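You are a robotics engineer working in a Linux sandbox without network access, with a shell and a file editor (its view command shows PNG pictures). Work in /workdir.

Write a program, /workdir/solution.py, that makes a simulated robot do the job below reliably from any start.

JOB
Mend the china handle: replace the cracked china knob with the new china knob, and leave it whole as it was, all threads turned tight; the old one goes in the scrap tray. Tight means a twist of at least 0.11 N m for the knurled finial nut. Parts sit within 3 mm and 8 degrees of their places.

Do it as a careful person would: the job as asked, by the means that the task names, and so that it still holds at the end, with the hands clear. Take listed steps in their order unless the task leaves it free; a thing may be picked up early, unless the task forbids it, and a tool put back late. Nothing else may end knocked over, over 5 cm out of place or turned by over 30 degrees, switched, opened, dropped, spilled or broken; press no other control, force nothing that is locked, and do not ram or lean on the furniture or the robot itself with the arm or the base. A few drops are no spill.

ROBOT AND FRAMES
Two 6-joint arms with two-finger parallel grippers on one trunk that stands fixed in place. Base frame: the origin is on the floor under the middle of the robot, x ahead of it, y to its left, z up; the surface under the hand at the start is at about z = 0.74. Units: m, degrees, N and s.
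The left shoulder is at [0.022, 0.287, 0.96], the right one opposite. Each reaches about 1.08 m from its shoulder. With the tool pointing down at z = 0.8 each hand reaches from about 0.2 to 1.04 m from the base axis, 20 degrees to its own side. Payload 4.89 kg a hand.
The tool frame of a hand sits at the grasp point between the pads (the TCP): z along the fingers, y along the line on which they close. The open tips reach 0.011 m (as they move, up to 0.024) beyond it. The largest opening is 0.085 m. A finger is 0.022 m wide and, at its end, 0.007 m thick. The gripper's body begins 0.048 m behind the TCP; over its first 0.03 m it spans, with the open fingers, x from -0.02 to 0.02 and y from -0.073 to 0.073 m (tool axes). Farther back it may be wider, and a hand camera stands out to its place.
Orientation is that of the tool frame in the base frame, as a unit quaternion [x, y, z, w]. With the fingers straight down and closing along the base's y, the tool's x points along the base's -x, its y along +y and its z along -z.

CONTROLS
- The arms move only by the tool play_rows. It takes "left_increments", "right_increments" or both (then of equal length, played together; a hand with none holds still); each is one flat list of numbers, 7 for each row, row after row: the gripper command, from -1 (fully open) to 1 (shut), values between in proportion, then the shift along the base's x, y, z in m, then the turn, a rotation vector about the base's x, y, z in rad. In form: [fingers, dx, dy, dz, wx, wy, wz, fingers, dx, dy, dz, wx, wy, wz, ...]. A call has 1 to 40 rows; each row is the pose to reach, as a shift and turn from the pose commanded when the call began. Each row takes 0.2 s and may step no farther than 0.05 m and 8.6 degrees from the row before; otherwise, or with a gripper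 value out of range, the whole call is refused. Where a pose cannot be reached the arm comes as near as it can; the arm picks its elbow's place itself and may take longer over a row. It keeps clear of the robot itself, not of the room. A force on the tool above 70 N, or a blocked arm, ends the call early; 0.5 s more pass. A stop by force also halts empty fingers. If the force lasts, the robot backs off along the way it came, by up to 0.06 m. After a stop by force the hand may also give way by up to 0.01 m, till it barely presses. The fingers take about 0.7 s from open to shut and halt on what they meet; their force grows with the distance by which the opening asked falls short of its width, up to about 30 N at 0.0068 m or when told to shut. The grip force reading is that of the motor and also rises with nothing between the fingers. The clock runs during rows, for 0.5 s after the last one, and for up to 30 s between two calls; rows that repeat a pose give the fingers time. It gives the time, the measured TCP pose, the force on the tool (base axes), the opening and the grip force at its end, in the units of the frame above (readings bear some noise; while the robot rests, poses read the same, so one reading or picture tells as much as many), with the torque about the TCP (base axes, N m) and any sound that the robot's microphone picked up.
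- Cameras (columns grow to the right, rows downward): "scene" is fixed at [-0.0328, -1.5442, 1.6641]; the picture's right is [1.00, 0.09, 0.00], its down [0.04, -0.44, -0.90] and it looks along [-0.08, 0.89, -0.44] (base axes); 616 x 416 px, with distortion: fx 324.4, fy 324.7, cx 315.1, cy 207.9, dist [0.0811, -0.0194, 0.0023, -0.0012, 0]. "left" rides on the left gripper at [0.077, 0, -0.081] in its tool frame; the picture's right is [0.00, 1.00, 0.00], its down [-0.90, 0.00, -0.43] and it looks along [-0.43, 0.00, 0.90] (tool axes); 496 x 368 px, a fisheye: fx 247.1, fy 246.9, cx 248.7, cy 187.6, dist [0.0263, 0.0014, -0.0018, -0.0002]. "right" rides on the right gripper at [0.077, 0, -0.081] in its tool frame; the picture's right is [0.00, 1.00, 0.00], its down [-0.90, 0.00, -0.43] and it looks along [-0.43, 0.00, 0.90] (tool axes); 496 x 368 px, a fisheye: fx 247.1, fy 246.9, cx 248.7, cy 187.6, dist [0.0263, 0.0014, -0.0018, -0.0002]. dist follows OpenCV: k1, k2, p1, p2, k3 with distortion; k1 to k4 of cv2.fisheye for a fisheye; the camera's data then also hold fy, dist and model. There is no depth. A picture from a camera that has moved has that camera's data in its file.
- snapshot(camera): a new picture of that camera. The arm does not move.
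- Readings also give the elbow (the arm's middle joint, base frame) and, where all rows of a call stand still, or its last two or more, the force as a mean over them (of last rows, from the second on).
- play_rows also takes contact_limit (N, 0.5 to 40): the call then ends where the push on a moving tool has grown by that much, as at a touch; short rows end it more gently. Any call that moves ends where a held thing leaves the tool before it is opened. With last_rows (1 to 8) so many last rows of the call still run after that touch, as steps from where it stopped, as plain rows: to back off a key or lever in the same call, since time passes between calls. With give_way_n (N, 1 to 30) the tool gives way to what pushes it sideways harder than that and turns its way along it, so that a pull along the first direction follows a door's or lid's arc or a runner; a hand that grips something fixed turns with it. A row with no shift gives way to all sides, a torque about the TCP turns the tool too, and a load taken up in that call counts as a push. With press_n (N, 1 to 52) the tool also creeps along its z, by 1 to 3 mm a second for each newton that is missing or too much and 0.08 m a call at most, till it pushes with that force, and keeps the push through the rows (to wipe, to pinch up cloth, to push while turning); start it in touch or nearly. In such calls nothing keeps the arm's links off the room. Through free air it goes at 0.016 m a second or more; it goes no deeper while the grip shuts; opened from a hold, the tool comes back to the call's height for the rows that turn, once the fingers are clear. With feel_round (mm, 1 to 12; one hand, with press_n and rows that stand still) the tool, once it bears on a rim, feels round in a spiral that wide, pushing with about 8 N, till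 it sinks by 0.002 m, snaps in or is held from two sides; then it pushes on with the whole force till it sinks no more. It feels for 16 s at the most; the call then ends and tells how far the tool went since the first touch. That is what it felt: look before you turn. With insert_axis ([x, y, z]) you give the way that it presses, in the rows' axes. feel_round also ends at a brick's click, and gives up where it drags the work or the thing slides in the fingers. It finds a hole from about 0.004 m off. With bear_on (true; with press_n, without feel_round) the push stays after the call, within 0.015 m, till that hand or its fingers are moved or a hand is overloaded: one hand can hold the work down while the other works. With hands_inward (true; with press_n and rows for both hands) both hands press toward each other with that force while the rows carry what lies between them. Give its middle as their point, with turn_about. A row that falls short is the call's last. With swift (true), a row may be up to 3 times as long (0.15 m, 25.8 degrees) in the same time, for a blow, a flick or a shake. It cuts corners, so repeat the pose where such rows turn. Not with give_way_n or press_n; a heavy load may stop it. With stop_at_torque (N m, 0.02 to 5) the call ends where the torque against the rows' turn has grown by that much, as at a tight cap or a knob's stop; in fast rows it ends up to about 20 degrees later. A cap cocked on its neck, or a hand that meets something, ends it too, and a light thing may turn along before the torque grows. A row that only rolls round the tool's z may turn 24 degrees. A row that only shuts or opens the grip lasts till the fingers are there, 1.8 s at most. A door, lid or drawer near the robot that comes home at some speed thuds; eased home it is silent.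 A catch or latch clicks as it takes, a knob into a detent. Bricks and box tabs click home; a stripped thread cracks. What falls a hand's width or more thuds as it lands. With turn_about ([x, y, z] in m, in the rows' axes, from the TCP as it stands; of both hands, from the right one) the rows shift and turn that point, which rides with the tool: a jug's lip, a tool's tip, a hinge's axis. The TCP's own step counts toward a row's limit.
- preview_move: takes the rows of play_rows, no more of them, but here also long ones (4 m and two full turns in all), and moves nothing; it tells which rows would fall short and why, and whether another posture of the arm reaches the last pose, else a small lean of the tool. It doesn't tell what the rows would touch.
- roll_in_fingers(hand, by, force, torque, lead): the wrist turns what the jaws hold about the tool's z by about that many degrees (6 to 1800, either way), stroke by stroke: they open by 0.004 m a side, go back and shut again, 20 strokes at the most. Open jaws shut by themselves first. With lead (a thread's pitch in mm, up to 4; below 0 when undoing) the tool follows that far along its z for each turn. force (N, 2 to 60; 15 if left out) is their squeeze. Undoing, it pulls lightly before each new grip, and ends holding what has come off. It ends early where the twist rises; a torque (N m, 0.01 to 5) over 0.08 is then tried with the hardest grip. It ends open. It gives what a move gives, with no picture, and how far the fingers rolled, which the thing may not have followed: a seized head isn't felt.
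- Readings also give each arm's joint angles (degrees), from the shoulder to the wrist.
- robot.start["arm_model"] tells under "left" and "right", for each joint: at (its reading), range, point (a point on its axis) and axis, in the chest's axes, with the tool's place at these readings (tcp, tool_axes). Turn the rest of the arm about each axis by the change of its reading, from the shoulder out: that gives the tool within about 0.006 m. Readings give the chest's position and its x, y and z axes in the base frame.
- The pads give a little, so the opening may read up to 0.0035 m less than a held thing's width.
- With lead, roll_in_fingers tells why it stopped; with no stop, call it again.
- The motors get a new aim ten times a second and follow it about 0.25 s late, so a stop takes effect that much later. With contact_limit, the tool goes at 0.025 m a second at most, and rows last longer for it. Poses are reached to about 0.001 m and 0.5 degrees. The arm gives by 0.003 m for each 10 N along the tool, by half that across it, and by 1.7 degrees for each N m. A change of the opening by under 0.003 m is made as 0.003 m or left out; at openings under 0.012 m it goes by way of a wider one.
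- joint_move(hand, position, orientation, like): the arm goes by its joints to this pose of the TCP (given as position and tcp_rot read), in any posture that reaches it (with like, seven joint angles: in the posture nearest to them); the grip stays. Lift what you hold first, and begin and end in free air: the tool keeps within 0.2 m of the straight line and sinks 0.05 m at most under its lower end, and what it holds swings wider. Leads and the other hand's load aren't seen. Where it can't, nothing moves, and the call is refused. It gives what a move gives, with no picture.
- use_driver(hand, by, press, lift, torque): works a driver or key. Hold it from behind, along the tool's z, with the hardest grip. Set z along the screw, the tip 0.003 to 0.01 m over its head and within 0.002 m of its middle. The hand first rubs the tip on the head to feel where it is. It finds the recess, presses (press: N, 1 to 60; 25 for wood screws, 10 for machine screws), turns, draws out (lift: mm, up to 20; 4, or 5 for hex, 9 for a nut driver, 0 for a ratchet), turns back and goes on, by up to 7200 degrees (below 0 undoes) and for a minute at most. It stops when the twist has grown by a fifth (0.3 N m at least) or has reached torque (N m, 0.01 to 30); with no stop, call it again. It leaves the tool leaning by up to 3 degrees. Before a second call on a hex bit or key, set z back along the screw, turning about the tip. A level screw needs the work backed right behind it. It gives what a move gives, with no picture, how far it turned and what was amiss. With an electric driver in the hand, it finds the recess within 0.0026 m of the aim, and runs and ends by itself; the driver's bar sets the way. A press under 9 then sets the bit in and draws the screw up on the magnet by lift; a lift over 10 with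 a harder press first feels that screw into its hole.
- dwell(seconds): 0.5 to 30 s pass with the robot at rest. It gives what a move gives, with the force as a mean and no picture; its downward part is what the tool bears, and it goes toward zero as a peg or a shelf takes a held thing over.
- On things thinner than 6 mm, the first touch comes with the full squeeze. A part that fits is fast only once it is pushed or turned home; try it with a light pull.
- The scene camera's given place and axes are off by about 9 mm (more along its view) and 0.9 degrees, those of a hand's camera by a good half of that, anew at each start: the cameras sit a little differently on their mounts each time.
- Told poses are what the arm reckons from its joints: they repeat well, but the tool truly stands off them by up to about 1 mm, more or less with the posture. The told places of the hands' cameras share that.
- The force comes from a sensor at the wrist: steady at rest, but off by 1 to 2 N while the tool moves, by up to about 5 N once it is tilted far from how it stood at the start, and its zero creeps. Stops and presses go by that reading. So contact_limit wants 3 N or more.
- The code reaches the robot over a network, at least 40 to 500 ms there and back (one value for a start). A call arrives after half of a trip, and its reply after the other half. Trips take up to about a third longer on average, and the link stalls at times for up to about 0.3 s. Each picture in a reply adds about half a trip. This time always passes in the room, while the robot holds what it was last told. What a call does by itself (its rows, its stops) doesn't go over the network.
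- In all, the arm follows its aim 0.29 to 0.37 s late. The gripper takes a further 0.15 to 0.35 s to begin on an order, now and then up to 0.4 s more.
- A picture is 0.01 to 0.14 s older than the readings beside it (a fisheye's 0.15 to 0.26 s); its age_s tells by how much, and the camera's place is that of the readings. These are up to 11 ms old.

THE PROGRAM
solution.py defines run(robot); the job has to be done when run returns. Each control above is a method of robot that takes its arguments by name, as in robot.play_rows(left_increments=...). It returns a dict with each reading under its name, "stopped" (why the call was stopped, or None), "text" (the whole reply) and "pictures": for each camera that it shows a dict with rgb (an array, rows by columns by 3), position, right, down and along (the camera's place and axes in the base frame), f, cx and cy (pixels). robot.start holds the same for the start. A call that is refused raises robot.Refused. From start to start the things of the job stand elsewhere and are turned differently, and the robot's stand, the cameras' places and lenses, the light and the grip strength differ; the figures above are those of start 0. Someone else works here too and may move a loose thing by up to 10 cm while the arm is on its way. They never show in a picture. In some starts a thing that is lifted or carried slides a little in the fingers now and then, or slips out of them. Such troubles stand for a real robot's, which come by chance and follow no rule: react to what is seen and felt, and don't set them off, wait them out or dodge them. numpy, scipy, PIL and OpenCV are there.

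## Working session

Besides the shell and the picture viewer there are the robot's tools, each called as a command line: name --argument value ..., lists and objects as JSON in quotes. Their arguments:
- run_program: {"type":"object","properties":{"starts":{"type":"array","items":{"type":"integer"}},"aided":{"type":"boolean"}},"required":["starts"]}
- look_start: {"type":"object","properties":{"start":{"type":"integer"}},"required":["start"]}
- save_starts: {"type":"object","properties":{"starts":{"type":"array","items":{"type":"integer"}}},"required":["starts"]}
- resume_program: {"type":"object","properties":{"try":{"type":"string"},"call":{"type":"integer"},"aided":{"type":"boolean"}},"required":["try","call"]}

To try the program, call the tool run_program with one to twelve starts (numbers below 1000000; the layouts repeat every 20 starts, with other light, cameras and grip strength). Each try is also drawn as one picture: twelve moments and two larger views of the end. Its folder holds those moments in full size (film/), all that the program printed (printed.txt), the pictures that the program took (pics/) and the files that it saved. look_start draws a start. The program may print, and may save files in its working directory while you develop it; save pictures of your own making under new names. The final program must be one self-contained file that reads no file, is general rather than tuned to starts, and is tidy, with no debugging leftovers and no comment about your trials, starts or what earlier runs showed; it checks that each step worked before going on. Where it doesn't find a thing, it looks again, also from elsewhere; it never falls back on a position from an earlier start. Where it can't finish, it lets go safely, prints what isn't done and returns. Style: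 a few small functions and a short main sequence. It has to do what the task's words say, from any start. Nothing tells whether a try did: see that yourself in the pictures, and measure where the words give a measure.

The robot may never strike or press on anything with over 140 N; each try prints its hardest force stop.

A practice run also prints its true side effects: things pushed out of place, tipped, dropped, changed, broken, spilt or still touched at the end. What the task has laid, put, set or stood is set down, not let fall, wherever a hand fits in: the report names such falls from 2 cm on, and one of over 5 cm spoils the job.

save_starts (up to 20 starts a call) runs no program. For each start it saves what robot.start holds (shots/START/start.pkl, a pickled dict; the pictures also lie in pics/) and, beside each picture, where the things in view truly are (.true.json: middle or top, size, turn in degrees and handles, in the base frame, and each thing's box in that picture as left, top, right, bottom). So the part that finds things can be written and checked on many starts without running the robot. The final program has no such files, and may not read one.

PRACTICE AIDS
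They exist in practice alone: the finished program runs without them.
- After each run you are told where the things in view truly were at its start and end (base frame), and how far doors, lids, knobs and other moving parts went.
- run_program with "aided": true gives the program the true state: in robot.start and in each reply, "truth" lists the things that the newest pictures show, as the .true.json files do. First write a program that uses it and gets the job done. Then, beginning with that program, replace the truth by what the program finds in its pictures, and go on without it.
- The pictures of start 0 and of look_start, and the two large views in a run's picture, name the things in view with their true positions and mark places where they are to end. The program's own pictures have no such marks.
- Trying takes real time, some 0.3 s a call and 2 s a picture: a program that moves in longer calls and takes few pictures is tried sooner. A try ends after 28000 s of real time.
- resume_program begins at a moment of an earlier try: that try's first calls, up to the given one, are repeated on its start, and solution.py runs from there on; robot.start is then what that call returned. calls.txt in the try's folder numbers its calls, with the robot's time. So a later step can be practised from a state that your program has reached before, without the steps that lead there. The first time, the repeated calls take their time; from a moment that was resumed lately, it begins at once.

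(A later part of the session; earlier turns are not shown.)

```bash
cd /workdir && cat src/e_job.py
```

```text
# ---------------------------------------------------------------- looking

class Finder:
    """Moves the camera about to find things and keeps the bench's record up to date."""

    def __init__(self, hand):
        self.hand, self.bench = hand, None

    @property
    def safe(self):
        """A height at which the hand and its load pass over the drawer."""
        return (self.bench.front.top[2] if self.bench else TABLE + FRONT_HEIGHT) + 0.11

    def look_from(self, position, yaw=0, lean=0):
        self.hand.travel(self.hand.within_reach(position, orientation(yaw, lean)), yaw, lean, self.safe)
        return self.hand.look()

    def find_drawer(self):
        for x, y in ((0.6, 0.05), (0.6, -0.25), (0.55, 0.3), (0.78, 0.0), (0.42, 0.0)):
            view = self.look_from(np.array([x, y, TABLE + 0.4]))
            front, misfit = find_patch(view, "green", 0.03, TABLE + FRONT_HEIGHT, FRONT_HALF)
            if misfit < 0.3:
                view = self.look_from(front.at(-0.04, 0.02, 0.24))
                front, misfit = find_patch(view, "green", 0.03, front.top[2], FRONT_HALF)
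                board, board_misfit = find_patch(view, "brass", 0.28, TABLE + BOARD_HEIGHT, BOARD_HALF)
                if misfit < 0.15 and board_misfit < 0.25:
                    self.bench = Bench(front, board)
                    return view
        raise Trouble("the drawer is nowhere to be seen")

    def find_cracked_knob(self, survey):
        """Tell the two handles apart, and learn from views all round how the camera sits on its mount."""
        bench, side, parts = self.bench, self.hand.outward, [OLD_KNOB, COLLAR, NUT]
        views = [self.look_from(bench.front.at(0, 0, 0.13))]
        self.fit_handles([survey, *views], parts, 0.003)
        wears = [wear(views[0], seated(OLD_KNOB, stud)) for stud in (bench.stud, bench.other_stud)]
        if wears[1] > wears[0]:
            bench.stud, bench.other_stud = bench.other_stud, bench.stud
        views += [self.look_from(bench.stud + 0.11 * UP, yaw) for yaw in side * np.array([85, 0, -85, -160])]
        views.append(self.look_from(bench.stud + 0.11 * UP, 0, -30))
        self.fit_handles([survey, *views], parts, 0.003)
        views.append(self.touch_front())
        if self.fit_handles(views, parts, 0.0002) < SEEN:
            raise Trouble("the handles do not show clearly")
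        bench.poses = dict(handle(bench.stud, parts)[1:])

    def touch_front(self):
        hand, front = self.hand, self.bench.front
        hand.open(0)
        hand.travel(front.at(0, 0, fingertip(0) + 0.015), front.yaw - 90, 0, self.safe)
        view = hand.look()
        if not hand.feel(front.top[2] + fingertip(0) - 0.012):
            raise Trouble("the drawer's front was not felt")
        self.bench.shift((hand.position[2] - fingertip(0) - front.top[2]) * UP)
        hand.rise(self.safe)
        return view

    def fit_handles(self, views, parts, height_spread):
        bench = self.bench

        def studs(numbers):
            return bench.stud + numbers[:3], bench.other_stud + numbers[:3] + [*numbers[3:5], 0]

        def model(numbers):
            stud, other = studs(numbers)
            return handle(stud, parts) + handle(other, [NEW_KNOB, COLLAR, NUT]), self.hand.mount + numbers[5:]

        spread = np.array([0.01, 0.01, height_spread, 0.002, 0.002] + [0.005] * 3 + [0.01] * 3)
        numbers, score = align(views, model, spread, (16, 12, 10, 8, 6, 4, 3, 2, 2))
        bench.shift(numbers[:3])
        bench.other_stud[:2] += numbers[3:5]
        self.hand.mount = self.hand.mount + numbers[5:]
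        return score

    def check_stud(self, parts):
        """Measure the stud's place anew, and tell whether the last of the parts sits home on it."""
        bench = self.bench
        self.hand.open(0.06)
        views = [self.look_from(bench.stud + 0.095 * UP, yaw) for yaw in (85, 0, -85)]
        numbers, score = align(views, lambda numbers: (handle(bench.stud + [*numbers, 0], parts), None),
                               np.full(2, 0.004), (10, 8, 6, 4, 3, 2, 2))
        if score > SEEN / 2:
            bench.shift(np.array([*numbers, 0]))
        *others, (part, home) = handle(bench.stud, parts)
        pose = fit_pose(views, part, home, others, shift=(0.001, 0.001, 0.003), turn=0.01)
        return pose.score > SEEN and np.linalg.norm(pose.middle - home.middle) < 0.0022

    def knob_has_risen(self, by):
        """Tell whether the knob has come up with the collar that the hand has just lifted."""
        view, stud = self.hand.look(), self.bench.stud
        collar = [(COLLAR, seated(COLLAR, stud + by * UP))]
        stayed, risen = (fit_pose([view], OLD_KNOB, seated(OLD_KNOB, stud + rise * UP), collar,
                                  shift=(0.0005,) * 3, turn=0.01, reaches=(3, 2, 2)).score for rise in (0, by))
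        return risen > stayed

    def lookouts(self):
        front, back = self.bench.front, -150 * self.hand.outward
        return [(front.at(along, across, 0.2), front.yaw - 90 + yaw) for along, across, yaw in (
            (-0.14, 0, 0), (-0.05, 0.02, back), (0.12, 0, 0), (0.1, 0.02, back), (-0.3, 0.05, 0), (-0.1, -0.14, 0),
            (0.14, -0.14, 0), (-0.12, 0, 90), (0.12, 0, -90))]

    def find_tray(self):
        bench = self.bench
        last = [(at_height(bench.tray.top + 0.05 * heading(0), self.safe + 0.03), 0)] if bench.tray else []
        for position, yaw in last + self.lookouts():
            view = self.look_from(position, yaw)
            tray, misfit = find_patch(view, "red", 0.05, bench.board.top[2] + TRAY_HEIGHT, TRAY_HALF)
            if misfit < 0.1:
                bench.tray = tray
                return
        raise Trouble("the scrap tray is nowhere to be seen")

    def close_views(self, part, spot):
        """Look at a spot from two sides, as near as there is room."""
        blocks, stands = self.bench.blocks(part), []
        for yaw, height in product(self.hand.yaws_at(spot, 30), (0.065, 0.1, 0.14, 0.2)):
            rotation = orientation(yaw)
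            position = self.hand.within_reach(spot + height * UP, rotation)
            hidden = self.bench.hidden(part, spot, position + rotation.apply(CAMERA))
            crowding = self.bench.crowding(self.hand.points(position, rotation, 0.06) - 0.01 * UP, blocks)
            stands.append((20 * height + 8 * hidden + crowding + abs(yaw) / 600, yaw, position))
        first = min(stands, key=lambda stand: stand[0])
        second = min((stand for stand in stands if 90 <= abs(stand[1] - first[1]) <= 270), key=lambda stand: stand[0])
        self.hand.open(0.06)
        return [self.look_from(position, yaw) for _, yaw, position in (second, first)]

    def find(self, part):
        """Look for a loose part: round where it was last, then from all over the bench."""
        bench, last = self.bench, self.bench.poses.pop(part, None)
        self.hand.open(0.06)
        if last and self.inspect(part, last.middle):
            return
        near = [(at_height(last.middle, self.safe + 0.03), 0)] if last else []
        tried = []
        for least, (position, yaw) in product((PLAIN, FAINT), near + self.lookouts()):
            view = self.look_from(position, yaw)
            spots = bench.sightings([view], part, bench.bodies(), view.eye, 0.35, least)
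            for spot in [spot for spot in spots if all(apart(spot, other) > 0.015 for other in tried)][:2]:
                if self.inspect(part, spot):
                    return
                tried.append(spot)
        raise Trouble(f"the {part.name} is nowhere to be seen")

    def locate(self, part):
        """A part's pose, looked for anew unless it is known."""
        if part not in self.bench.poses or not self.bench.poses[part].score:
            self.find(part)
        return self.bench.poses[part]

    def inspect(self, part, spot):
        """Tell whether the part lies at about this spot, and record its pose if so."""
        bench = self.bench
        views, others = self.close_views(part, spot), bench.bodies(part)
        for _ in range(2):
            starts = [spot, *bench.sightings(views, part, others, spot, 0.04)[:2]]
            pose = bench.resting_pose(views, part, starts, others)
            if pose.score < SEEN:
                break
            if not self.is_fellow(views, part, pose, others):
                bench.poses[part] = pose
                return True
            others.append((part, pose))
        return False

    def is_fellow(self, views, part, pose, others):
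        """Tell whether what was taken for the part is the other part of the same material."""
        if part.stuff == "china":
            return (np.mean([wear(view, pose) for view in views]) > WORN) != (part is OLD_KNOB)
        fellow = NUT if part is COLLAR else COLLAR
        return not self.bench.on_stud(pose.middle) and best_pose(views, fellow, pose.middle, others).score > pose.score


# ---------------------------------------------------------------- handling

class Job:
    def __init__(self, robot):
        self.robot, self.hands = robot, [Hand(robot, "right"), Hand(robot, "left")]
        self.finder = Finder(self.hands[0])
        self.load = None        # (part, its pose in the tool's frame) while one is carried
        self.tried = []         # the grips chosen in this step so far

    @property
    def hand(self):
        return self.finder.hand

    @property
    def bench(self):
        return self.finder.bench

    def choose_hand(self):
        """Work with the hand that is nearer to the drawer and the tray."""
        self.hands[1].stand_aside()
        self.finder.find_drawer()
        self.finder.find_tray()
        places = np.array([self.bench.front.top, self.bench.tray.top])
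        nearer = min(self.hands, key=lambda hand: apart(places, hand.base).max())
        if nearer is not self.hand:
            self.hand.stand_aside()
            self.finder = Finder(nearer)

    def survey(self):
        self.hand.open(0.06)
        self.hand.mount = np.zeros(6)
        self.finder.find_cracked_knob(self.finder.find_drawer())
        self.finder.find_tray()

    def choose(self, grips):
        """The best grip within reach. A second try prefers another place or side."""
        def cost(grip):
            stretch = self.hand.stretch(at_height(grip.position, self.finder.safe), orientation(grip.yaw, grip.lean))
            again = sum(1 + 2 * (abs(old.yaw - grip.yaw) < 40)
                        for old in self.tried if apart(old.position, grip.position) < 0.012)
            return grip.cost + again + 2000 * max(stretch - STRETCH - 0.01, 0)

        for grip in sorted(grips, key=cost)[:20]:
            if grip.cost < 100 and self.hand.can_travel(grip.position, grip.yaw, grip.lean, self.finder.safe):
                self.tried.append(grip)
                return grip
        raise Trouble("there is no room for the hand")

    def reach(self, part):
        """Bring the open fingers round a part, after a last look from just above it."""
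        hand, bench, pose = self.hand, self.bench, self.finder.locate(part)
        grip = self.choose(grips_on(hand, bench, part, pose))
        hand.open(grip.opening)
        hand.travel(grip.position + 0.045 * UP, grip.yaw, grip.lean, self.finder.safe)
        view = hand.look()
        seen = fit_pose([view], part, pose, bench.bodies(part), shift=(0.003, 0.003, 0.0002), turn=0.01)
        pose.score = 0.0
        if seen.score > SEEN and apart(seen.middle, pose.middle) < 0.005:
            grip.position = grip.position + seen.middle - pose.middle
        elif bench.hidden(part, pose.middle, view.eye) < 0.3:
            raise Trouble(f"the {part.name} is not where it was")
        hand.move(grip.position + 0.03 * UP, orientation(grip.yaw, grip.lean))
        if hand.feel(grip.position[2], step=0.002):
            if hand.position[2] > grip.position[2] + 0.002:
                raise Trouble(f"the fingers met something above the {part.name}")
            hand.play(0.0007 * UP)
        return grip

    def pick_up(self, part):
        hand, bench = self.hand, self.bench
        grip = self.reach(part)
        on_stud = bench.on_stud(bench.poses[part].middle)
        hand.open(0)
        if part is NUT and on_stud:
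            self.unscrew()
        if not hand.holds or (grip.straight and abs(hand.reading("opening") - part.width) > 0.003):
            raise Trouble(f"the fingers missed the {part.name}")
        self.load = part, grip.held
        self.lift(FIRST_LIFT)
        if part is COLLAR and on_stud and self.finder.knob_has_risen(FIRST_LIFT):
            hand.feel(grip.position[2])
            self.load = None
            raise Trouble("the knob clings to the collar")
        if on_stud:
            self.lift(STUD_HEIGHT - part.seat)
        hand.rise(self.finder.safe)
        self.check_load()
        return grip

    def lift(self, by):
        if self.hand.feel(self.hand.position[2] + by, step=0.003, limit=10) and self.hand.holds:
            part, self.load = self.load[0], None
            raise Trouble(f"the {part.name} does not come free")
        self.check_load()

    def check_load(self):
        if not self.hand.holds:
            raise Trouble(f"the {self.load[0].name} slipped out of the fingers")

    def unscrew(self):
        for _ in range(4):
            if "come off" in self.hand.roll(-900):
                self.hand.open(0)
                return
        raise Trouble("the nut has not come off")

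    def set_down(self, spots):
        """Lower the load until it stands on one of the spots, and let go."""
        hand, (part, held) = self.hand, self.load
        place = self.choose(releases(hand, self.bench, part, held, spots))
        hand.travel(place.position + 0.025 * UP, place.yaw, place.lean, self.finder.safe)
        self.check_load()
        lowest = place.position[2] - 0.012
        if hand.feel(lowest) and hand.position[2] > place.position[2] + 0.005:
            hand.feel(lowest)
        if hand.position[2] > place.position[2] + 0.012:
            raise Trouble(f"something lies where the {part.name} was to go")
        axis = hand.rotation.apply(held.axis)
        exact = tilt_of(axis) < 5 and place.lean == 0 and abs(hand.position[2] - place.position[2]) < 0.005
        self.load = None
        self.bench.poses[part] = self.bench.below(part, hand.position + hand.rotation.apply(held.middle))
        self.bench.poses[part].score = float(exact)
        hand.open(max(place.opening, float(hand.reading("opening")) + 0.008))
        hand.rise(self.finder.safe)

    def spare_spots(self):
        return [self.bench.board.at(along, -BOARD_HALF[1] - 0.06) for along in (-0.16, -0.08, 0, 0.08)]

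    def take(self, part):
        """Take a part upright and straight, standing it on the bench for a new grip where that is needed."""
        for _ in range(5):
            if self.pick_up(part).straight:
                return
            self.set_down(self.spare_spots())
        raise Trouble(f"the {part.name} will not stand upright")

    def park(self, part):
        """Stand a part on the drawer's front, unless it has already come to lie out of the way."""
        place = self.finder.locate(part).middle
        if self.bench.on_stud(place) or self.bench.tray.aside(place) == 0:
            self.take(part)
            self.set_down([self.bench.front.at(0, across) for across in (-0.023, 0.023)])

    def in_tray(self):
        if OLD_KNOB in self.bench.poses and self.bench.on_stud(self.bench.poses[OLD_KNOB].middle):
            return False
        self.finder.find_tray()
        self.finder.find(OLD_KNOB)
        return self.bench.tray.aside(self.bench.poses[OLD_KNOB].middle) == 0

    def scrap(self):
        if not self.in_tray():
            self.pick_up(OLD_KNOB)
            self.finder.find_tray()
            self.set_down([self.bench.tray.top])
            if not self.in_tray():
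                raise Trouble("the cracked knob is not in the tray")

    def thread(self):
        """Probe about the stud's end until the load's bore takes it. Gives the TCP's height at that end."""
        hand, (part, held) = self.hand, self.load
        centre = self.bench.stud + (STUD_HEIGHT + part.foot) * UP - orientation(0).apply(held.middle)
        hand.travel(centre + [0, 0.0045, 0.01], 0, 0, self.finder.safe)
        self.check_load()
        if not hand.feel(centre[2] - 0.005):
            raise Trouble("the stud's end was not felt")
        end = hand.position[2]
        offsets = [radius * heading(a + turn) for radius, turn in ((0.0016, 0), (0.0028, 30))
                   for a in (0, 180, 60, 240, 120, 300)]
        for offset in (np.zeros(3), *offsets):
            hand.move(at_height(hand.position, end + 0.003))
            hand.move(at_height(centre + offset, end + 0.003), orientation(0))
            hand.feel(end - 0.005)
            if hand.position[2] < end - 0.6 * STUD_LEAD:
                return end
        raise Trouble(f"the {part.name} does not go onto the stud")

    def fit(self, parts):
        """Slide the last of the parts down the stud, onto the ones before it."""
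        hand, part = self.hand, parts[-1]
        self.take(part)
        home = self.thread() - STUD_HEIGHT + part.seat
        if not hand.feel(home + 0.004, step=0.002, limit=8):
            hand.feel(home - 0.004)
        if hand.position[2] > home + 0.003:
            raise Trouble(f"the {part.name} sticks on the stud")
        self.load = None
        self.bench.poses[part] = self.bench.below(part, self.bench.stud)
        hand.open(part.width + 0.012)
        hand.rise(self.finder.safe)
        if not self.finder.check_stud(parts):
            raise Trouble(f"the {part.name} does not sit home")
        self.bench.poses[part] = seated(part, self.bench.stud)

    def screw_on(self):
        hand = self.hand
        self.take(NUT)
        self.thread()
        self.load = None
        self.bench.poses[NUT] = self.bench.below(NUT, self.bench.stud)
        hand.roll(720)
        self.bench.poses[NUT].middle[2] -= 2 * PITCH_MM / 1000
        self.bench.poses[NUT].score = 1.0
        self.reach(NUT)
        if not any("torque asked" in hand.roll(900, torque=1.4 * TIGHT) for _ in range(3)):
            raise Trouble("the nut turns without drawing up")
        hand.rise(self.finder.safe)
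        if not self.finder.check_stud([NEW_KNOB, COLLAR, NUT]):
            raise Trouble("the nut does not sit home")

    def tighten(self):
        """Turn the nut on in small steps until the wrist feels well over the twist that is asked for."""
        hand = self.hand
        self.bench.poses[NUT] = seated(NUT, self.bench.stud)
        self.reach(NUT)
        zero = np.mean([hand.twist() for _ in range(4)])
        hand.open(0)
        twists = [0.0, 0.0]
        while len(twists) < 18 and np.mean(twists[-2:]) < 1.35 * TIGHT:
            twists.append(hand.twist(-4) - zero)
        hand.open(NUT.width + 0.012)
        hand.rise(self.finder.safe)
        if np.mean(sorted(twists)[-2:]) < 1.2 * TIGHT:
            raise Trouble("the nut does not take the twist")

    def let_go(self):
        """Leave the hand empty and clear of the work."""
        hand = self.hand
        if self.load:
            hand.play(rest=10)
        if self.load and hand.holds:
            if hand.position[2] < self.finder.safe - 0.01 and hand.feel(self.finder.safe, step=0.003, limit=15):
                self.load = None
            else:
                self.set_down(self.spare_spots())
        elif self.load:
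            self.bench.poses[self.load[0]] = self.bench.below(self.load[0], hand.position)
            self.load = None
            self.finder.find_tray()     # the falling part may have struck it
        if hand.holds:
            hand.open(min(float(hand.reading("opening")) + 0.012, WIDE))
        hand.rise(self.finder.safe)

    def attempt(self, step, tries=8):
        self.tried = []
        for _ in range(tries):
            try:
                self.let_go()
                step()
                return True
            except (Trouble, self.robot.Refused) as trouble:
                print("trouble:", trouble)
        return False


def run(robot):
    job = Job(robot)
    steps = [("find the drawer", job.choose_hand),
             ("find the cracked knob", job.survey),
             ("find the new knob", lambda: job.finder.find(NEW_KNOB)),
             ("take off the nut", lambda: job.park(NUT)),
             ("take off the collar", lambda: job.park(COLLAR)),
             ("lay the cracked knob in the scrap tray", job.scrap),
             ("fit the new knob", lambda: job.fit([NEW_KNOB])),
             ("fit the collar", lambda: job.fit([NEW_KNOB, COLLAR])),
             ("screw the nut on", job.screw_on),
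             ("turn the nut tight", job.tighten),
             ("see that the cracked knob still lies in the tray", job.scrap)]
    while steps and job.attempt(steps[0][1]):
        print("done:", steps.pop(0)[0])
    job.attempt(job.let_go, tries=3)
    for name, _ in steps:
        print("not done:", name)
```

```bash
cd /workdir && cat src/a_head.py src/c_bench.py; cat dev/build.sh dev/sub.py
```

```text
"""Mend the china handle: swap the cracked knob for the new one and do the nut up tight.

The nearer hand does the work. Its camera finds each part by fitting the part's known outline to
pictures from two sides; heights, the stud and the twist are felt. Lengths are in metres.
"""
from dataclasses import dataclass
from functools import lru_cache
from itertools import product

import cv2
import numpy as np
from scipy.spatial.transform import Rotation

UP = np.array([0.0, 0.0, 1.0])
TABLE = 0.74                    # about the height of the bench top
BOARD_HEIGHT = 0.009            # these three above the bench top
BATTEN_HEIGHT = 0.039
FRONT_HEIGHT = 0.114
FRONT_HALF = (0.116, 0.045)     # half the length and width of the drawer's front
BOARD_HALF = (0.28, 0.115)
TRAY_HALF = (0.05, 0.0425)
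TRAY_HEIGHT, TRAY_DEPTH = 0.022, 0.018
KNOB_SPAN = 0.055               # each knob from the front's middle
STUD_HEIGHT = 0.046             # the stud's end above the front
STUD_LEAD = 0.002               # how far the nut sinks onto the stud before the thread takes
FIRST_LIFT = 0.012
PITCH_MM = 1.0
TIGHT = 0.11                    # N m
SEEN = 0.45                     # the share of a part's outline that must show in the pictures
PLAIN, FAINT = 0.2, 0.05        # how strongly a spot must stand out to be worth a closer look
RESTING = 0.0035                # a part seen this near to a support rests on it
WORN = 0.09                     # a knob that looks more worn than this is the cracked one


class Trouble(Exception):
    """A step did not work and may be tried again."""


def unit(v):
    return v / (np.linalg.norm(v, axis=-1, keepdims=True) + 1e-12)


def apart(a, b):
    """The distance in plan."""
    return np.linalg.norm((a - b)[..., :2], axis=-1)


def tilt_of(axis):
    return np.degrees(np.arccos(np.clip(axis[2], -1, 1)))


def heading(degrees):
    return np.array([np.cos(np.radians(degrees)), np.sin(np.radians(degrees)), 0.0])


def at_height(point, height):
    return np.array([point[0], point[1], height])


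# ---------------------------------------------------------------- the parts

def rings(*profile, step=10):
    """Points on circles about z, given as (radius, height) in mm."""
    return np.array([r * heading(a) + h * UP for r, h in profile for a in range(0, 360, step)]) / 1000


@dataclass(eq=False)
class Part:
    """A body of revolution about z, with its origin at the middle of the place to grip."""
    name: str
    stuff: str          # "china" or "brass"
    colour: str         # the channel in which it stands out
    pieces: list        # convex pieces of its shape
    width: float
    foot: float         # from the origin down to its underside
    seat: float         # its underside above the drawer's front, once fitted
    bite: float = 0.0   # how far the fingertips pass the origin
    rights: float = 0.0  # let go within this tilt, it comes to stand upright
    marks: tuple = ()   # (ring, the same ring shifted off the mark, surface normal, colour channel)


def china_knob(name, colour, band):
    head = rings((9.5, -10.8), (14.5, -8.6), (18.3, -5.6), (19.5, -2.0), (19.8, 0.6), (19.2, 3.8),
                 (17.0, 7.0), (12.5, 9.0), (6.0, 9.6))
    neck = rings((9.3, -17.5), (8.6, -10.3))
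    marks = ((rings((19.5, 0.8)), rings((19.5, 1.8)), (1, 0.1), band),
             (rings((19.4, -1.6)), rings((19.4, -2.6)), (1, -0.2), band),
             (rings((2.8, 9.5)), rings((3.8, 9.5)), (0, 1), "dark"),
             (rings((2.8, -17.5)), rings((3.8, -17.5)), (0, -1), "dark"))
    return Part(name, "china", colour, [head, neck], 0.039, 0.0175, 0.003, 0.0065, 20, marks)


NEW_KNOB = china_knob("new knob", "white", "blue")
OLD_KNOB = china_knob("cracked knob", "cream", "dark")
COLLAR = Part("collar", "brass", "brass", [rings((10.7, -3.8), (10.7, 3.8))], 0.023, 0.004, 0.030, 0.0028, 45)
NUT = Part("nut", "brass", "brass", [rings((7.9, -6.8), (7.8, 4), (6.5, 7.3), (4.7, 9.5), (2, 10.8))],
           0.017, 0.007, 0.038, 0.0052, 33)
ROSE = Part("rose and stud", "brass", "brass", [rings((19.6, 0), (19.6, 1), (9, 3)), rings((2, 31), (2, 46))],
            0.04, 0, 0)


@dataclass
class Pose:
    middle: np.ndarray
    axis: np.ndarray
    score: float = 0.0      # how well the pictures bore it out; 0 for a mere guess

    def place(self, points):
        side = unit(np.cross(UP, self.axis) * 1e6 + [1e-3, 0, 0])
        return Rotation.from_rotvec(side * np.radians(tilt_of(self.axis))).apply(points) + self.middle


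def seated(part, stud):
    return Pose(stud + (part.seat + part.foot) * UP, UP, 1.0)


def handle(stud, parts):
    """A stud with these parts on it, as (part, pose) from the bottom up."""
    return [(part, seated(part, stud)) for part in (ROSE, *parts)]


# ---------------------------------------------------------------- the bench

@dataclass
class Block:
    """Something that stands on the bench: a rectangle in plan, widened by a radius."""
    top: np.ndarray             # the middle of its top
    half: tuple = (0.0, 0.0)
    yaw: float = 0.0
    radius: float = 0.0

    def at(self, along, across, up=0.0):
        return self.top + along * heading(self.yaw) + across * heading(self.yaw - 90) + up * UP

    def local(self, points):
        return (points - self.top) @ np.column_stack([heading(self.yaw), heading(self.yaw - 90)])

    def aside(self, points):
        outside = np.maximum(np.abs(self.local(points)) - self.half, 0)
        return np.maximum(np.hypot(outside[..., 0], outside[..., 1]) - self.radius, 0)

    def room(self, points):
        """The least gap to the points. Heights are better known than places, so they count fivefold."""
        return np.hypot(self.aside(points), 5 * np.maximum(points[:, 2] - self.top[2], 0)).min()


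def find_patch(view, channel, threshold, height, half):
    """The level rectangle of one colour that is nearest to this size, and how far its size is off."""
    outlines, _ = cv2.findContours((view.channel[channel] > threshold).astype(np.uint8),
                                   cv2.RETR_EXTERNAL, cv2.CHAIN_APPROX_NONE)
    found = [(None, np.inf)]
    for outline in sorted(outlines, key=cv2.contourArea)[-4:]:
        middle, size, yaw = cv2.minAreaRect(view.on_level(outline[:, 0], height)[:, :2].astype(np.float32))
        yaw = (yaw + 90 * (size[0] < size[1])) % 180
        found.append((Block(at_height(middle, height), half, yaw),
                      np.abs(np.array([max(size), min(size)]) / 2 / half - 1).max()))
    return min(found, key=lambda patch: patch[1])


class Bench:
    """What is known of the things on the bench."""

    def __init__(self, front, board):
        self.front, self.board, self.tray = front, board, None
        self.stud, self.other_stud = front.at(-KNOB_SPAN, 0), front.at(KNOB_SPAN, 0)
        self.poses = {}         # where each loose part was last

    @property
    def table(self):
        return self.front.top[2] - FRONT_HEIGHT

    def shift(self, by):
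        """Move the drawer and its board."""
        for point in (self.front.top, self.board.top, self.stud, self.other_stud):
            point += by

    def on_stud(self, point):
        return apart(point, self.stud) < 0.008

    def bodies(self, but=None):
        fixed = handle(self.stud, []) + handle(self.other_stud, [NEW_KNOB, COLLAR, NUT])
        return fixed + [(part, pose) for part, pose in self.poses.items() if part is not but]

    def furniture(self):
        battens = at_height(self.front.top, self.table + BATTEN_HEIGHT)
        blocks = [Block(at_height(battens, self.table), radius=9), self.board, self.front,
                  Block(battens, (0.127, 0.031), self.front.yaw), Block(battens, (0.07, 0.057), self.front.yaw)]
        if self.tray:
            tray, (a, b) = self.tray, TRAY_HALF
            blocks.append(Block(tray.at(0, 0, -TRAY_DEPTH), TRAY_HALF, tray.yaw))
            blocks += [Block(tray.at(x, y), (a * (x == 0), b * (y == 0)), tray.yaw, 0.002)
                       for x, y in ((a, 0), (-a, 0), (0, b), (0, -b))]
        return blocks

    def blocks(self, but=None):
        """The furniture and the parts. The thin stud counts as stouter, so that no finger is planned over it."""
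        pieces = [pose.place(points) for part, pose in self.bodies(but) for points in part.pieces]
        return self.furniture() + [Block(at_height(p.mean(0), p[:, 2].max()), radius=max(*apart(p, p.mean(0)), 0.006))
                                   for p in pieces]

    def floor(self, points, blocks=None):
        """The height of the furniture, or of the given blocks, at the points."""
        return np.max([block.top[2] * (block.aside(points) == 0) for block in blocks or self.furniture()], axis=0)

    def below(self, part, point):
        """Where a part that slips at this point is to be looked for first."""
        if not self.on_stud(point):
            return Pose(at_height(point, self.floor(point) + part.foot), UP)
        if part is NUT:
            return Pose(self.stud + (STUD_HEIGHT - STUD_LEAD + part.foot) * UP, UP)
        return Pose(seated(part, self.stud).middle, UP)

    def gap(self, part, pose):
        """How far a part in this pose is above, or sunk into, the nearest thing that could bear it."""
        lowest = pose.place(np.vstack(part.pieces))[:, 2].min()
        return min((lowest - block.top[2] for block in self.blocks(part) if block.aside(pose.middle) < 0.012), key=abs)

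    def resting_pose(self, views, part, starts, others):
        """The part's pose near one of the starting points. A pose that rests on something is preferred."""
        def merit(pose):
            return pose.score - 0.1 * (abs(self.gap(part, pose)) > RESTING)

        pose = max((best_pose(views, part, start, others) for start in starts), key=merit)
        if pose.score > SEEN / 2:
            pose = max(pose, best_pose(views, part, pose.middle - self.gap(part, pose) * UP, others), key=merit)
        gap = self.gap(part, pose)
        return Pose(pose.middle - gap * (abs(gap) <= RESTING) * UP, pose.axis, pose.score)

    def crowding(self, points, blocks):
        """A cost that grows as the points near a block, or the leaflet that leans back behind the board."""
        room = np.array([block.room(points) for block in blocks])
        beyond = self.board.local(points)[:, 1] - BOARD_HALF[1] - 0.6 * (points[:, 2] - self.table)
        return 5 * np.exp(-room / 0.006).sum() + 100 * (room.min() < 0.001) + 200 * max(beyond.max() + 0.01, 0)

    def hidden(self, part, middle, eye):
        """The share of a part at this place that other things hide from the eye."""
        rim = middle + rings((500 * part.width, 0), step=45)
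        sight = rim + np.linspace(0.004, 0.2, 50)[:, None, None] * unit(eye - rim)
        return (self.floor(sight, self.blocks(part)) > sight[..., 2]).any(0).mean()

    def sightings(self, views, part, others, around, reach, least=FAINT):
        """Spots clear of the other bodies that stand out as the part would, the clearest first."""
        steps = np.arange(-reach, reach, part.width / 6)
        grid = around + np.stack([*np.meshgrid(steps, steps), np.zeros((len(steps),) * 2)], axis=-1)
        grid[..., 2] = self.floor(grid) + 0.4 * part.width
        circle = part.width / 2 * rings((1000, 0), step=40)
        contrast = 0
        for view in views:
            channel = view.without(others, part.colour)
            inner, outer = (np.sort([sample(channel, view.pixels(grid + size * offset)) for offset in circle], 0)
                            for size in (0.5, 1.5))
            contrast += np.maximum(inner[3] - outer[-3], -0.3) * view.shows(view.pixels(grid)) / len(views)
        contrast = cv2.GaussianBlur(contrast, (0, 0), 0.8)
        peaks = (contrast == cv2.dilate(contrast, np.ones((7, 7)))) & (contrast > least)
        peaks &= self.board.local(grid)[..., 1] < BOARD_HALF[1] + 0.07
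        return [spot for spot in grid[peaks][np.argsort(-contrast[peaks])][:20]
                if self.hidden(part, spot, views[0].eye) < 0.7]
#!/bin/bash
cd /workdir; cat src/*.py "$@" > solution.py; python -c "import ast;ast.parse(open('solution.py').read())"; wc -l solution.py
def sub(f,*pairs):
    f='/workdir/'+f; t=open(f).read()
    for a,b in pairs:
        assert a in t,(f,a)
        t=t.replace(a,b)
    open(f,'w').write(t)
def cut(f,start,end,new):
    f='/workdir/'+f; t=open(f).read(); a=t.index(start); b=t.index(end,a+1) if end else len(t)
    open(f,'w').write(t[:a]+new+t[b:])
```

```bash
cd /workdir && dev/build.sh && cmp solution.py dev/solution_24of24.py; ls; ls dev; cat dev/wrap.py dev/sc_slip.py dev/seg.sh; ls tries 2>/dev/null | tail -20
```

```text
1193 solution.py
dev
pics
runs
shots
solution.py
src
start0
aid1.py
build.sh
cam.py
cases.pkl
col1.py
ex1.py
ex10.py
ex2.py
ex3.py
ex4.py
ex5.py
ex6.py
ex7.py
ex8.py
ex9.py
inh.py
lg.py
lib.py
m.png
m2.png
m_left0.png
m_left1.png
m_right0.png
m_right1.png
m_scene0.png
m_scene1.png
mk_cases.py
mont.py
p1.py
p2.py
p3.py
p4.py
sc_a.py
sc_drop.py
sc_prev.py
sc_slip.py
sc_stale.py
sc_tw.py
seg.sh
solution_24of24.py
sub.py
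summ.py
t_cal.py
t_cling.py
t_col.py
t_common.py
t_cream.py
t_find.py
t_grip.py
t_insp.py
t_moved.py
t_old.py
t_prof.py
t_sight.py
t_tw.py
t_wear.py
t_x.py
t_y.py
v1.py
v2.py
v3.py
v4.py
wrap.py


# ---- development wrapper (not part of the final program)
import pickle as _pk, traceback as _tb, functools as _ft, builtins as _bi
_NAMES={'nut':'knurled finial nut','collar':'brass collar','cracked knob':'cracked china knob','new knob':'china knob'}
class _Dev: out=None; truth={}; t=0; n=0; log=[]; job=None; trail=[]
def _say(*a): _bi.print('%6.1f #%d'%(_Dev.t,_Dev.n),*a,file=_Dev.out,flush=True)
def print(*a):
    _say('>>',*a,*([_mm(_Dev.job.hand.position)] if str(a[0])=='trouble:' else []))
    if str(a[0]).startswith(('trouble','not done')): _bi.print('%.0f'%_Dev.t,*[str(x)[:90] for x in a])
class _Proxy:
    def __init__(s,r): s._r=r; s.start=r.start; s.Refused=r.Refused
    def __getattr__(s,k):
        f=getattr(s._r,k)
        def g(**kw):
            r=f(**kw); _Dev.n+=1; _Dev.t=r.get('time_s',_Dev.t)
            for t in r.get('truth',[]):
                if 'centre' in t: _Dev.truth[t['name']]=t
            if k=='preview_move' and 'short' in r['text']: _say(r['text'][:200])
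            if k=='roll_in_fingers': _say('roll',kw['by'],r.get('fingers rolled'),r['stopped'],r[kw['hand']+'_position'],r[kw['hand']+'_opening'])
            return r
        return g
def _mm(v): return np.round(np.array(v)*1000,1).tolist()
def _err(part,pose):
    t=_Dev.truth.get(_NAMES.get(part.name))
    s='%s at %s tilt %.0f head %.0f score %.2f'%(part.name,_mm(pose.middle),tilt_of(pose.axis),np.degrees(np.arctan2(pose.axis[1],pose.axis[0])),pose.score)
    if t:
        c=pose.place(np.array([0,0,{'nut':.002,'collar':0}.get(part.name,-.004)])); s+=' ERR %s true tilt %s'%(_mm(c-t['centre']),t['tilt'])
    return s
def _hook(owner,name,after):
    f=owner[name] if isinstance(owner,dict) else getattr(owner,name)
    def g(*a,**k):
        r=f(*a,**k); after(r,*a,**k); return r
    if isinstance(owner,dict): owner[name]=g
    else: setattr(owner,name,g)
_views={}
def _looked(v,h):
    _Dev.log.append(dict(pic=v.picture,fingers=v.fingers,cast=h.cast,mount=h.mount,truth=dict(_Dev.truth),t=_Dev.t,n=_Dev.n,bench=_pk.dumps(_state()))); v.index=len(_Dev.log)-1
def _state():
    b=_Dev.job.bench if _Dev.job else None
    if b is None: return None
    return dict(front=vars(b.front),board=vars(b.board),tray=b.tray and vars(b.tray),stud=b.stud,other=b.other_stud,poses={p.name:vars(q) for p,q in b.poses.items()})
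_hook(Hand,'look',_looked)
_hook(Job,'__init__',lambda r,j,rb:setattr(_Dev,'job',j))
_depth=[0]
_bp=best_pose
def best_pose(views,part,*a):
    _depth[0]+=1; r=_bp(views,part,*a); _depth[0]-=1; _say('best',[v.index for v in views],_err(part,r)); return r
_hook(globals(),'fit_pose',lambda r,views,part,g,*a,**k: _depth[0] or _say('fit',[v.index for v in views],_err(part,r),'moved',_mm(r.middle-g.middle)))
_hook(Finder,'fit_handles',lambda r,f,*a:_say('handles %.2f'%r,_mm(f.bench.stud),_mm(f.bench.other_stud),'mount',_mm(f.hand.mount),'drawer',_Dev.truth.get('painted drawer',{}).get('centre')))
_hook(Finder,'check_stud',lambda r,f,*a:_say('check_stud',r,_mm(f.bench.stud),'drawer',_Dev.truth.get('painted drawer',{}).get('centre')))
_hook(Finder,'find_tray',lambda r,f:_say('tray',_mm(f.bench.tray.top),_Dev.truth.get('scrap tray',{}).get('centre')))
_hook(Finder,'is_fellow',lambda r,f,v,part,p,o:_say('fellow',r,'wear %.2f'%np.mean([wear(w,p) for w in v])))
_hook(Job,'choose',lambda g,*a:_say('choose',_mm(g.position),'yaw',g.yaw,'lean',g.lean,'open %.3f cost %.2f'%(g.opening,g.cost)))
_hook(Hand,'feel',lambda r,h,z,**k:(r or k.get('step')!=.005) and _say('feel to %.1f'%(z*1000),r,_mm(h.position),'open',h.reading('opening'),h.reading('gripper_force'),'F',h.reading('ft_force').tolist()))
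_hook(Hand,'twist',lambda r,h,*a:_say('twist',a,r))
_mv=Hand.move
def _move(h,p,R=None):
    p0=h.position; t0=_Dev.t
    try: _mv(h,p,R)
    finally:
        if np.linalg.norm(p-h.position)>0.002: _say('short',_mm(p0),'->',_mm(p),'err',_mm(h.position-p),'dt %.1f'%(_Dev.t-t0),h.reading('joint angles').tolist(),h.reading('ft_force').tolist(),h.reply['text'][-150:] if 'short' in h.reply['text'] else '')
Hand.move=_move
_run=run
def run(robot):
    _Dev.out=open('out.txt','w')
    try: (globals().get('scenario') or _run)(_Proxy(robot))
    except Exception: _say(_tb.format_exc()); _bi.print(_tb.format_exc()[-300:])
    _pk.dump(_Dev.log,open('log.pkl','wb'))


import random as _random
_slip=dict(n=0,rnd=None)
_play=Hand.play
def _slipping(h,shift=(0,0,0),turn=(0,0,0),step=0.04,rest=2,**o):
    j=_Dev.job
    if j and j.load and not o and np.linalg.norm(shift)>0.02 and h.holds:
        if _slip['rnd'] is None: _slip['rnd']=_random.Random(int(abs(h.robot.start['left_position'][0])*1e4)+int(abs(h.robot.start['right_position'][1])*1e5))
        r=_slip['rnd']
        if _slip['n']<3 and r.random()<(0.3 if np.linalg.norm(np.array(shift)[:2])>.02 else 0.12):
            _slip['n']+=1
            count=int(max(np.linalg.norm(shift)/step,np.linalg.norm(turn)/0.14))+1
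            k=r.uniform(0,count); g=1-2*min(float(h.reading('opening'))+.008,WIDE)/WIDE
            rows=[[g if row>k-1 else 1,*np.r_[shift,turn]*min(row/count,1)] for row in range(1,int(k)+3)]
            rows+=[[g,*rows[-1][1:]]]*3+[[1,*rows[-1][1:]]]*3
            h.reply=h.robot.play_rows(**{h.side+'_increments':np.ravel(rows).tolist()})
            raise Trouble('TEST DROP %s at %s'%(j.load[0].name,np.round(h.position,2)))
    return _play(h,shift,turn,step,rest,**o)
Hand.play=_slipping
#!/bin/bash
# seg.sh RUN t0 t1 : condensed log
awk -v a=$2 -v b=$3 '$1>=a && $1<=b' /workdir/runs/$1/out.txt | grep -v "feel to.*False\|fellow False\|best.*score 0.[0-3]\|twist" | awk '{k=$2 $3 substr($0,index($0,"score"),10); if (k!=last) print; last=k}' | sed 's/true tilt/tt/; s/ moved.*//' | cut -c1-${4:-135}
```

```bash
cd /workdir && ls runs | tail -20; grep -n "feel to" runs/035_start71/out.txt | head -60; grep -n ">>" runs/035_start71/out.txt | head -20
```

```text
033_start111
034_start112
034_start113
034_start114
034_start115
034_start116
034_start117
034_start118
034_start119
034_start120
034_start121
034_start122
034_start123
035_start68
035_start69
035_start70
035_start71
035_start72
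035_start75
036_start75
5:  64.7 #31 feel to 866.4 True [559.2, 85.2, 877.9] open 0.0 32.4 F [0.2, -0.5, 1.0]
16: 121.0 #53 feel to 918.8 False [559.2, 29.6, 918.8] open 0.0312 0.0 F [0.4, -0.4, 0.8]
20: 314.0 #58 feel to 941.3 False [559.8, 31.0, 941.5] open 0.0168 41.6 F [0.8, 0.2, -0.4]
21: 316.1 #59 feel to 949.5 False [559.8, 31.0, 948.9] open 0.0168 41.3 F [0.7, -0.2, -0.6]
24: 336.2 #67 feel to 868.6 True [536.1, 84.9, 879.8] open 0.016 41.4 F [-0.2, 0.3, 1.1]
28: 357.0 #77 feel to 910.5 False [559.2, 30.6, 910.2] open 0.0372 0.0 F [0.1, -0.3, -0.2]
29: 361.7 #79 feel to 922.3 False [559.3, 30.9, 922.3] open 0.0227 42.0 F [0.6, 0.1, -0.8]
32: 366.2 #81 feel to 910.5 False [559.4, 30.4, 911.4] open 0.0227 41.9 F [0.5, 0.2, 0.1]
39: 397.9 #96 feel to 910.4 False [558.6, 30.1, 910.7] open 0.0367 0.1 F [0.1, 0.2, 1.0]
40: 402.8 #98 feel to 922.7 False [558.9, 30.0, 922.5] open 0.0227 41.7 F [0.2, -0.9, -1.0]
43: 407.4 #100 feel to 910.4 False [558.4, 30.3, 910.7] open 0.0227 41.4 F [1.1, 0.0, 1.1]
50: 437.8 #115 feel to 910.4 False [559.4, 31.3, 910.1] open 0.0372 0.2 F [0.4, 0.1, 0.9]
51: 442.9 #117 feel to 922.1 False [559.6, 31.2, 921.7] open 0.0227 41.6 F [0.7, -0.3, 0.2]
54: 446.1 #119 feel to 937.7 False [559.5, 31.2, 938.2] open 0.0227 41.8 F [0.8, 0.1, -0.6]
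56: 468.2 #127 feel to 868.3 True [583.3, 84.9, 880.5] open 0.022 41.5 F [0.7, -0.3, 1.2]
60: 494.7 #138 feel to 890.6 False [560.0, 29.0, 890.8] open 0.0527 0.0 F [1.2, -0.4, 0.6]
61: 499.6 #140 feel to 903.0 False [559.8, 29.1, 902.8] open 0.0385 41.5 F [1.1, 0.2, -0.9]
63: 509.4 #143 feel to 963.6 False [560.2, 29.0, 964.0] open 0.0055 40.6 F [0.5, -0.1, -5.4]
72: 663.4 #207 feel to 820.2 True [279.4, 28.5, 849.0] open 0.06 0.5 F [0.7, 0.0, 2.5]
82: 816.8 #265 feel to 820.2 True [280.0, 27.5, 848.9] open 0.06 0.4 F [1.6, -0.2, 2.5]
87: 924.1 #311 feel to 820.2 True [279.0, 34.2, 848.8] open 0.06 0.1 F [0.3, 0.3, 2.1]
95:1063.9 #368 feel to 820.2 True [279.4, 46.9, 849.1] open 0.06 0.2 F [0.3, 0.4, 3.1]
100:1174.3 #415 feel to 820.2 True [279.3, 34.4, 849.2] open 0.06 0.2 F [-0.2, 0.3, 2.3]
105:1280.9 #461 feel to 820.2 True [280.7, 41.2, 849.1] open 0.06 0.0 F [0.5, 0.8, 2.6]
2:  12.0 #7 >> done: find the drawer
8:  70.2 #34 >> done: find the cracked knob
13: 103.1 #46 >> done: find the new knob
25: 340.5 #69 >> done: take off the nut
33: 366.2 #81 >> trouble: the knob clings to the collar [559.4, 30.4, 911.4]
44: 407.4 #100 >> trouble: the knob clings to the collar [558.4, 30.3, 910.7]
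57: 472.6 #129 >> done: take off the collar
62: 501.4 #141 >> trouble: stopped in row 6 (right hand): the held thing left the tool; the commanded pose is now the measured one [559.9, 29.2, 917.3]
64: 509.4 #143 >> trouble: TEST STALE tray [-35.5, -48.9, 0.0]
66: 512.4 #145 >> trouble: stopped in row 8 (right hand): the held thing left the tool; the commanded pose is now the measured one [406.1, -32.7, 963.4]
73: 663.4 #207 >> trouble: the hand met something on its way down [279.4, 28.5, 849.0]
83: 816.8 #265 >> trouble: the hand met something on its way down [280.0, 27.5, 848.9]
88: 924.1 #311 >> trouble: the hand met something on its way down [279.0, 34.2, 848.8]
96:1063.9 #368 >> trouble: the hand met something on its way down [279.4, 46.9, 849.1]
101:1174.3 #415 >> trouble: the hand met something on its way down [279.3, 34.4, 849.2]
106:1280.9 #461 >> trouble: the hand met something on its way down [280.7, 41.2, 849.1]
107:1282.9 #462 >> not done: lay the cracked knob in the scrap tray
108:1282.9 #462 >> not done: fit the new knob
109:1282.9 #462 >> not done: fit the collar
110:1282.9 #462 >> not done: screw the nut on
```

```bash
cd /workdir && for d in runs/035_start6[0-9] runs/035_start7*; do [ -f $d/out.txt ] && echo $d && grep "feel to" $d/out.txt | grep -v "open 0.0[4-9]" | grep False | awk '{print $5,$6,$7,$8,$9,$10,$11,$12,$13,$14,$15,$16,$17}' | head -30; done | head -100
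```

```text
runs/035_start68
919.4 False [710.2, 29.5, 919.0] open 0.0308 0.0 F [0.2, -0.3, 0.4] 
942.6 False [710.1, 29.2, 942.4] open 0.0164 43.3 F [-0.2, -0.6, -0.4] 
950.4 False [710.2, 29.4, 950.1] open 0.0164 43.1 F [0.1, -0.4, -0.4] 
911.2 False [709.1, 29.6, 910.5] open 0.0372 0.0 F [0.4, -0.3, 0.8] 
922.6 False [709.2, 29.7, 923.0] open 0.0227 42.5 F [-0.3, -0.1, -0.1] 
939.0 False [709.0, 29.7, 939.2] open 0.0227 42.2 F [0.1, 0.0, -0.9] 
903.5 False [709.6, 29.9, 903.2] open 0.0384 42.6 F [-0.1, -0.5, -0.8] 
946.2 False [709.3, 29.8, 946.0] open 0.0384 43.2 F [0.4, -0.7, 0.1] 
964.3 False [695.9, -225.8, 964.2] open 0.0384 42.3 F [-0.4, -0.3, -1.0] 
787.1 False [475.1, -100.0, 786.4] open 0.0384 42.9 F [0.0, 0.0, -0.5] 
795.1 False [672.7, -63.0, 795.8] open 0.0384 42.5 F [0.1, -0.2, -0.8] 
929.0 False [711.0, 29.7, 929.0] open 0.0384 43.2 F [0.3, -0.3, 0.0] 
895.0 False [710.7, 30.0, 894.9] open 0.0384 43.2 F [0.5, -0.2, 0.2] 
879.6 False [688.8, 86.3, 879.3] open 0.0372 0.1 F [-0.2, -0.2, 0.5] 
891.4 False [688.6, 86.3, 891.5] open 0.0227 43.1 F [0.0, -0.4, -0.1] 
913.6 False [709.8, 30.6, 913.7] open 0.0227 43.1 F [-0.2, -0.4, 0.4] 
880.4 False [734.5, 86.5, 880.7] open 0.0308 0.0 F [0.1, -0.1, 0.7] 
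892.7 False [734.6, 86.6, 892.4] open 0.0164 42.7 F [-0.3, -0.2, -0.4] 
923.4 False [709.4, 31.1, 923.4] open 0.0312 0.0 F [-0.2, -0.2, 0.5] 
919.4 False [710.6, 29.7, 919.4] open 0.0316 0.1 F [-0.3, 0.0, 0.7] 
runs/035_start69
918.5 False [610.3, 79.5, 918.3] open 0.0311 0.2 F [0.3, 0.0, 0.1] 
942.7 False [609.7, 79.2, 943.0] open 0.0167 42.8 F [0.3, -0.8, -1.3] 
951.0 False [609.9, 79.1, 950.9] open 0.0167 42.8 F [0.4, -0.4, -1.1] 
910.2 False [609.5, 78.2, 910.2] open 0.0376 0.1 F [-0.2, -0.4, -0.8] 
922.2 False [609.7, 78.5, 922.2] open 0.0229 42.4 F [-0.1, -0.3, -0.7] 
938.2 False [609.9, 78.5, 937.9] open 0.0229 42.8 F [0.2, 0.0, -1.2] 
902.5 False [610.0, 78.6, 901.6] open 0.0383 42.9 F [0.6, 0.1, -2.0] 
944.6 False [610.2, 78.7, 944.4] open 0.0383 42.9 F [-0.4, -0.9, -1.4] 
963.3 False [655.8, -139.8, 962.7] open 0.0383 42.9 F [0.4, -0.3, -1.6] 
786.2 False [455.0, -60.3, 785.8] open 0.0373 42.4 F [0.2, -0.2, -1.4] 
795.0 False [704.9, 72.2, 794.1] open 0.0389 42.4 F [0.7, -0.7, -2.1] 
895.1 False [609.7, 79.1, 895.7] open 0.0389 42.2 F [0.8, -1.1, -1.7] 
878.6 False [587.5, 134.7, 878.2] open 0.0367 0.2 F [1.2, -0.7, -0.5] 
890.3 False [587.3, 134.6, 889.8] open 0.0229 42.7 F [0.7, -0.3, -1.0] 
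919.2 False [610.6, 79.3, 919.3] open 0.0229 42.9 F [0.3, -0.8, -0.3] 
912.2 False [610.7, 79.7, 912.1] open 0.0229 42.8 F [0.7, -1.1, -0.8] 
879.5 False [633.2, 133.7, 880.4] open 0.0308 0.1 F [0.7, -0.2, -0.1] 
892.4 False [633.3, 133.6, 891.5] open 0.0164 42.7 F [1.4, -0.8, -1.2] 
922.5 False [610.5, 79.2, 922.3] open 0.0311 0.0 F [1.8, -1.3, 0.1] 
918.5 False [609.8, 79.4, 918.9] open 0.0317 0.0 F [1.0, -1.4, -0.5] 
runs/035_start70
918.6 False [609.6, 80.1, 917.9] open 0.0317 0.1 F [0.3, -0.3, 0.0] 
941.6 False [609.4, 80.1, 941.9] open 0.0168 34.5 F [0.6, -0.6, -1.3] 
949.9 False [609.5, 80.1, 949.6] open 0.0168 34.9 F [0.8, -0.5, -1.3] 
910.3 False [608.9, 79.8, 910.4] open 0.037 0.0 F [0.8, -0.9, 0.0] 
921.6 False [609.0, 79.4, 921.9] open 0.0228 34.4 F [0.4, -0.4, -1.0] 
910.3 False [608.5, 79.4, 910.4] open 0.0228 34.6 F [0.8, -0.4, -0.4] 
910.2 False [608.9, 78.3, 910.6] open 0.037 0.1 F [0.8, -0.3, -0.1] 
922.5 False [608.8, 78.5, 921.8] open 0.0228 34.8 F [0.8, 0.0, -0.9] 
937.8 False [609.0, 78.3, 938.0] open 0.0228 34.5 F [0.9, 0.1, -0.9] 
903.4 False [609.1, 79.0, 902.4] open 0.0383 34.4 F [1.1, -0.3, -0.9] 
945.4 False [609.1, 78.7, 946.2] open 0.0383 34.9 F [0.6, -0.5, -0.7] 
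794.6 False [614.7, -136.0, 794.5] open 0.0383 34.2 F [0.7, -0.6, -0.2] 
795.2 False [584.3, -106.5, 794.7] open 0.0389 34.5 F [0.5, -1.1, -0.4] 
784.9 False [458.3, -58.7, 784.4] open 0.0389 34.4 F [0.2, -1.1, -0.2] 
785.5 False [456.8, 18.6, 785.9] open 0.0383 35.1 F [0.8, -0.9, -0.8] 
928.4 False [607.9, 80.0, 928.3] open 0.0383 34.5 F [0.4, -1.1, 0.2] 
894.4 False [608.1, 79.9, 894.4] open 0.0383 35.3 F [0.3, -0.9, 0.1] 
878.7 False [585.7, 136.8, 878.8] open 0.0373 0.0 F [0.6, -0.7, 0.4] 
891.0 False [585.8, 136.6, 891.0] open 0.0228 34.8 F [0.9, -0.8, -0.6] 
919.9 False [609.3, 79.3, 920.4] open 0.0228 35.5 F [0.8, -0.4, 0.2] 
912.9 False [609.6, 79.7, 913.3] open 0.0228 34.9 F [0.7, -0.4, 0.1] 
879.6 False [632.3, 134.1, 879.9] open 0.0317 0.0 F [0.5, -0.9, 0.1] 
891.9 False [632.1, 133.7, 891.7] open 0.0168 34.5 F [0.6, -1.1, -0.9] 
922.6 False [609.3, 78.6, 922.8] open 0.0317 0.2 F [0.8, -1.0, 0.5] 
918.6 False [610.4, 78.8, 917.9] open 0.0307 0.0 F [0.4, -0.5, 0.3] 
runs/035_start71
918.8 False [559.2, 29.6, 918.8] open 0.0312 0.0 F [0.4, -0.4, 0.8] 
941.3 False [559.8, 31.0, 941.5] open 0.0168 41.6 F [0.8, 0.2, -0.4] 
949.5 False [559.8, 31.0, 948.9] open 0.0168 41.3 F [0.7, -0.2, -0.6] 
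910.5 False [559.2, 30.6, 910.2] open 0.0372 0.0 F [0.1, -0.3, -0.2] 
922.3 False [559.3, 30.9, 922.3] open 0.0227 42.0 F [0.6, 0.1, -0.8] 
910.5 False [559.4, 30.4, 911.4] open 0.0227 41.9 F [0.5, 0.2, 0.1] 
910.4 False [558.6, 30.1, 910.7] open 0.0367 0.1 F [0.1, 0.2, 1.0] 
922.7 False [558.9, 30.0, 922.5] open 0.0227 41.7 F [0.2, -0.9, -1.0] 
910.4 False [558.4, 30.3, 910.7] open 0.0227 41.4 F [1.1, 0.0, 1.1] 
910.4 False [559.4, 31.3, 910.1] open 0.0372 0.2 F [0.4, 0.1, 0.9] 
922.1 False [559.6, 31.2, 921.7] open 0.0227 41.6 F [0.7, -0.3, 0.2] 
937.7 False [559.5, 31.2, 938.2] open 0.0227 41.8 F [0.8, 0.1, -0.6] 
903.0 False [559.8, 29.1, 902.8] open 0.0385 41.5 F [1.1, 0.2, -0.9] 
963.6 False [560.2, 29.0, 964.0] open 0.0055 40.6 F [0.5, -0.1, -5.4] 
runs/035_start72
919.0 False [560.9, 180.8, 919.2] open 0.0307 0.0 F [0.3, -0.1, 0.2] 
942.2 False [560.7, 180.1, 941.7] open 0.0168 43.7 F [0.1, 0.6, -0.7] 
949.7 False [560.7, 179.8, 950.0] open 0.0168 43.8 F [0.3, 0.0, -0.8] 
910.7 False [560.8, 179.8, 911.1] open 0.0371 0.0 F [0.2, 0.3, 0.1] 
923.1 False [561.1, 179.9, 922.8] open 0.0229 44.1 F [-0.4, 0.3, -0.8] 
938.8 False [560.6, 179.8, 939.0] open 0.0229 43.5 F [0.3, 0.3, -0.8] 
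903.3 False [560.7, 180.9, 903.6] open 0.0383 43.4 F [-0.2, 0.2, -0.9] 
946.6 False [560.3, 180.9, 945.8] open 0.0377 40.3 F [-0.1, 0.5, -1.2] 
963.8 False [586.4, -23.8, 963.6] open 0.0377 40.0 F [0.1, 0.3, -0.8] 
786.0 False [407.3, 281.5, 786.6] open 0.0383 43.7 F [0.2, -0.2, -1.2] 
794.3 False [474.9, 48.3, 794.8] open 0.0389 44.1 F [-0.1, 0.0, -1.0] 
928.3 False [560.7, 181.0, 928.6] open 0.0389 43.7 F [-0.2, 0.2, -0.5] 
894.3 False [560.7, 180.9, 894.4] open 0.0389 43.9 F [-0.2, 0.0, 0.0] 
879.2 False [538.9, 235.8, 879.6] open 0.0377 0.1 F [0.0, -0.2, 0.1] 
890.6 False [539.0, 235.8, 891.4] open 0.0229 44.2 F [-0.1, -0.1, -0.7] 
912.6 False [561.2, 179.7, 913.4] open 0.0229 44.0 F [-1.0, 3.2, 0.8] 
```

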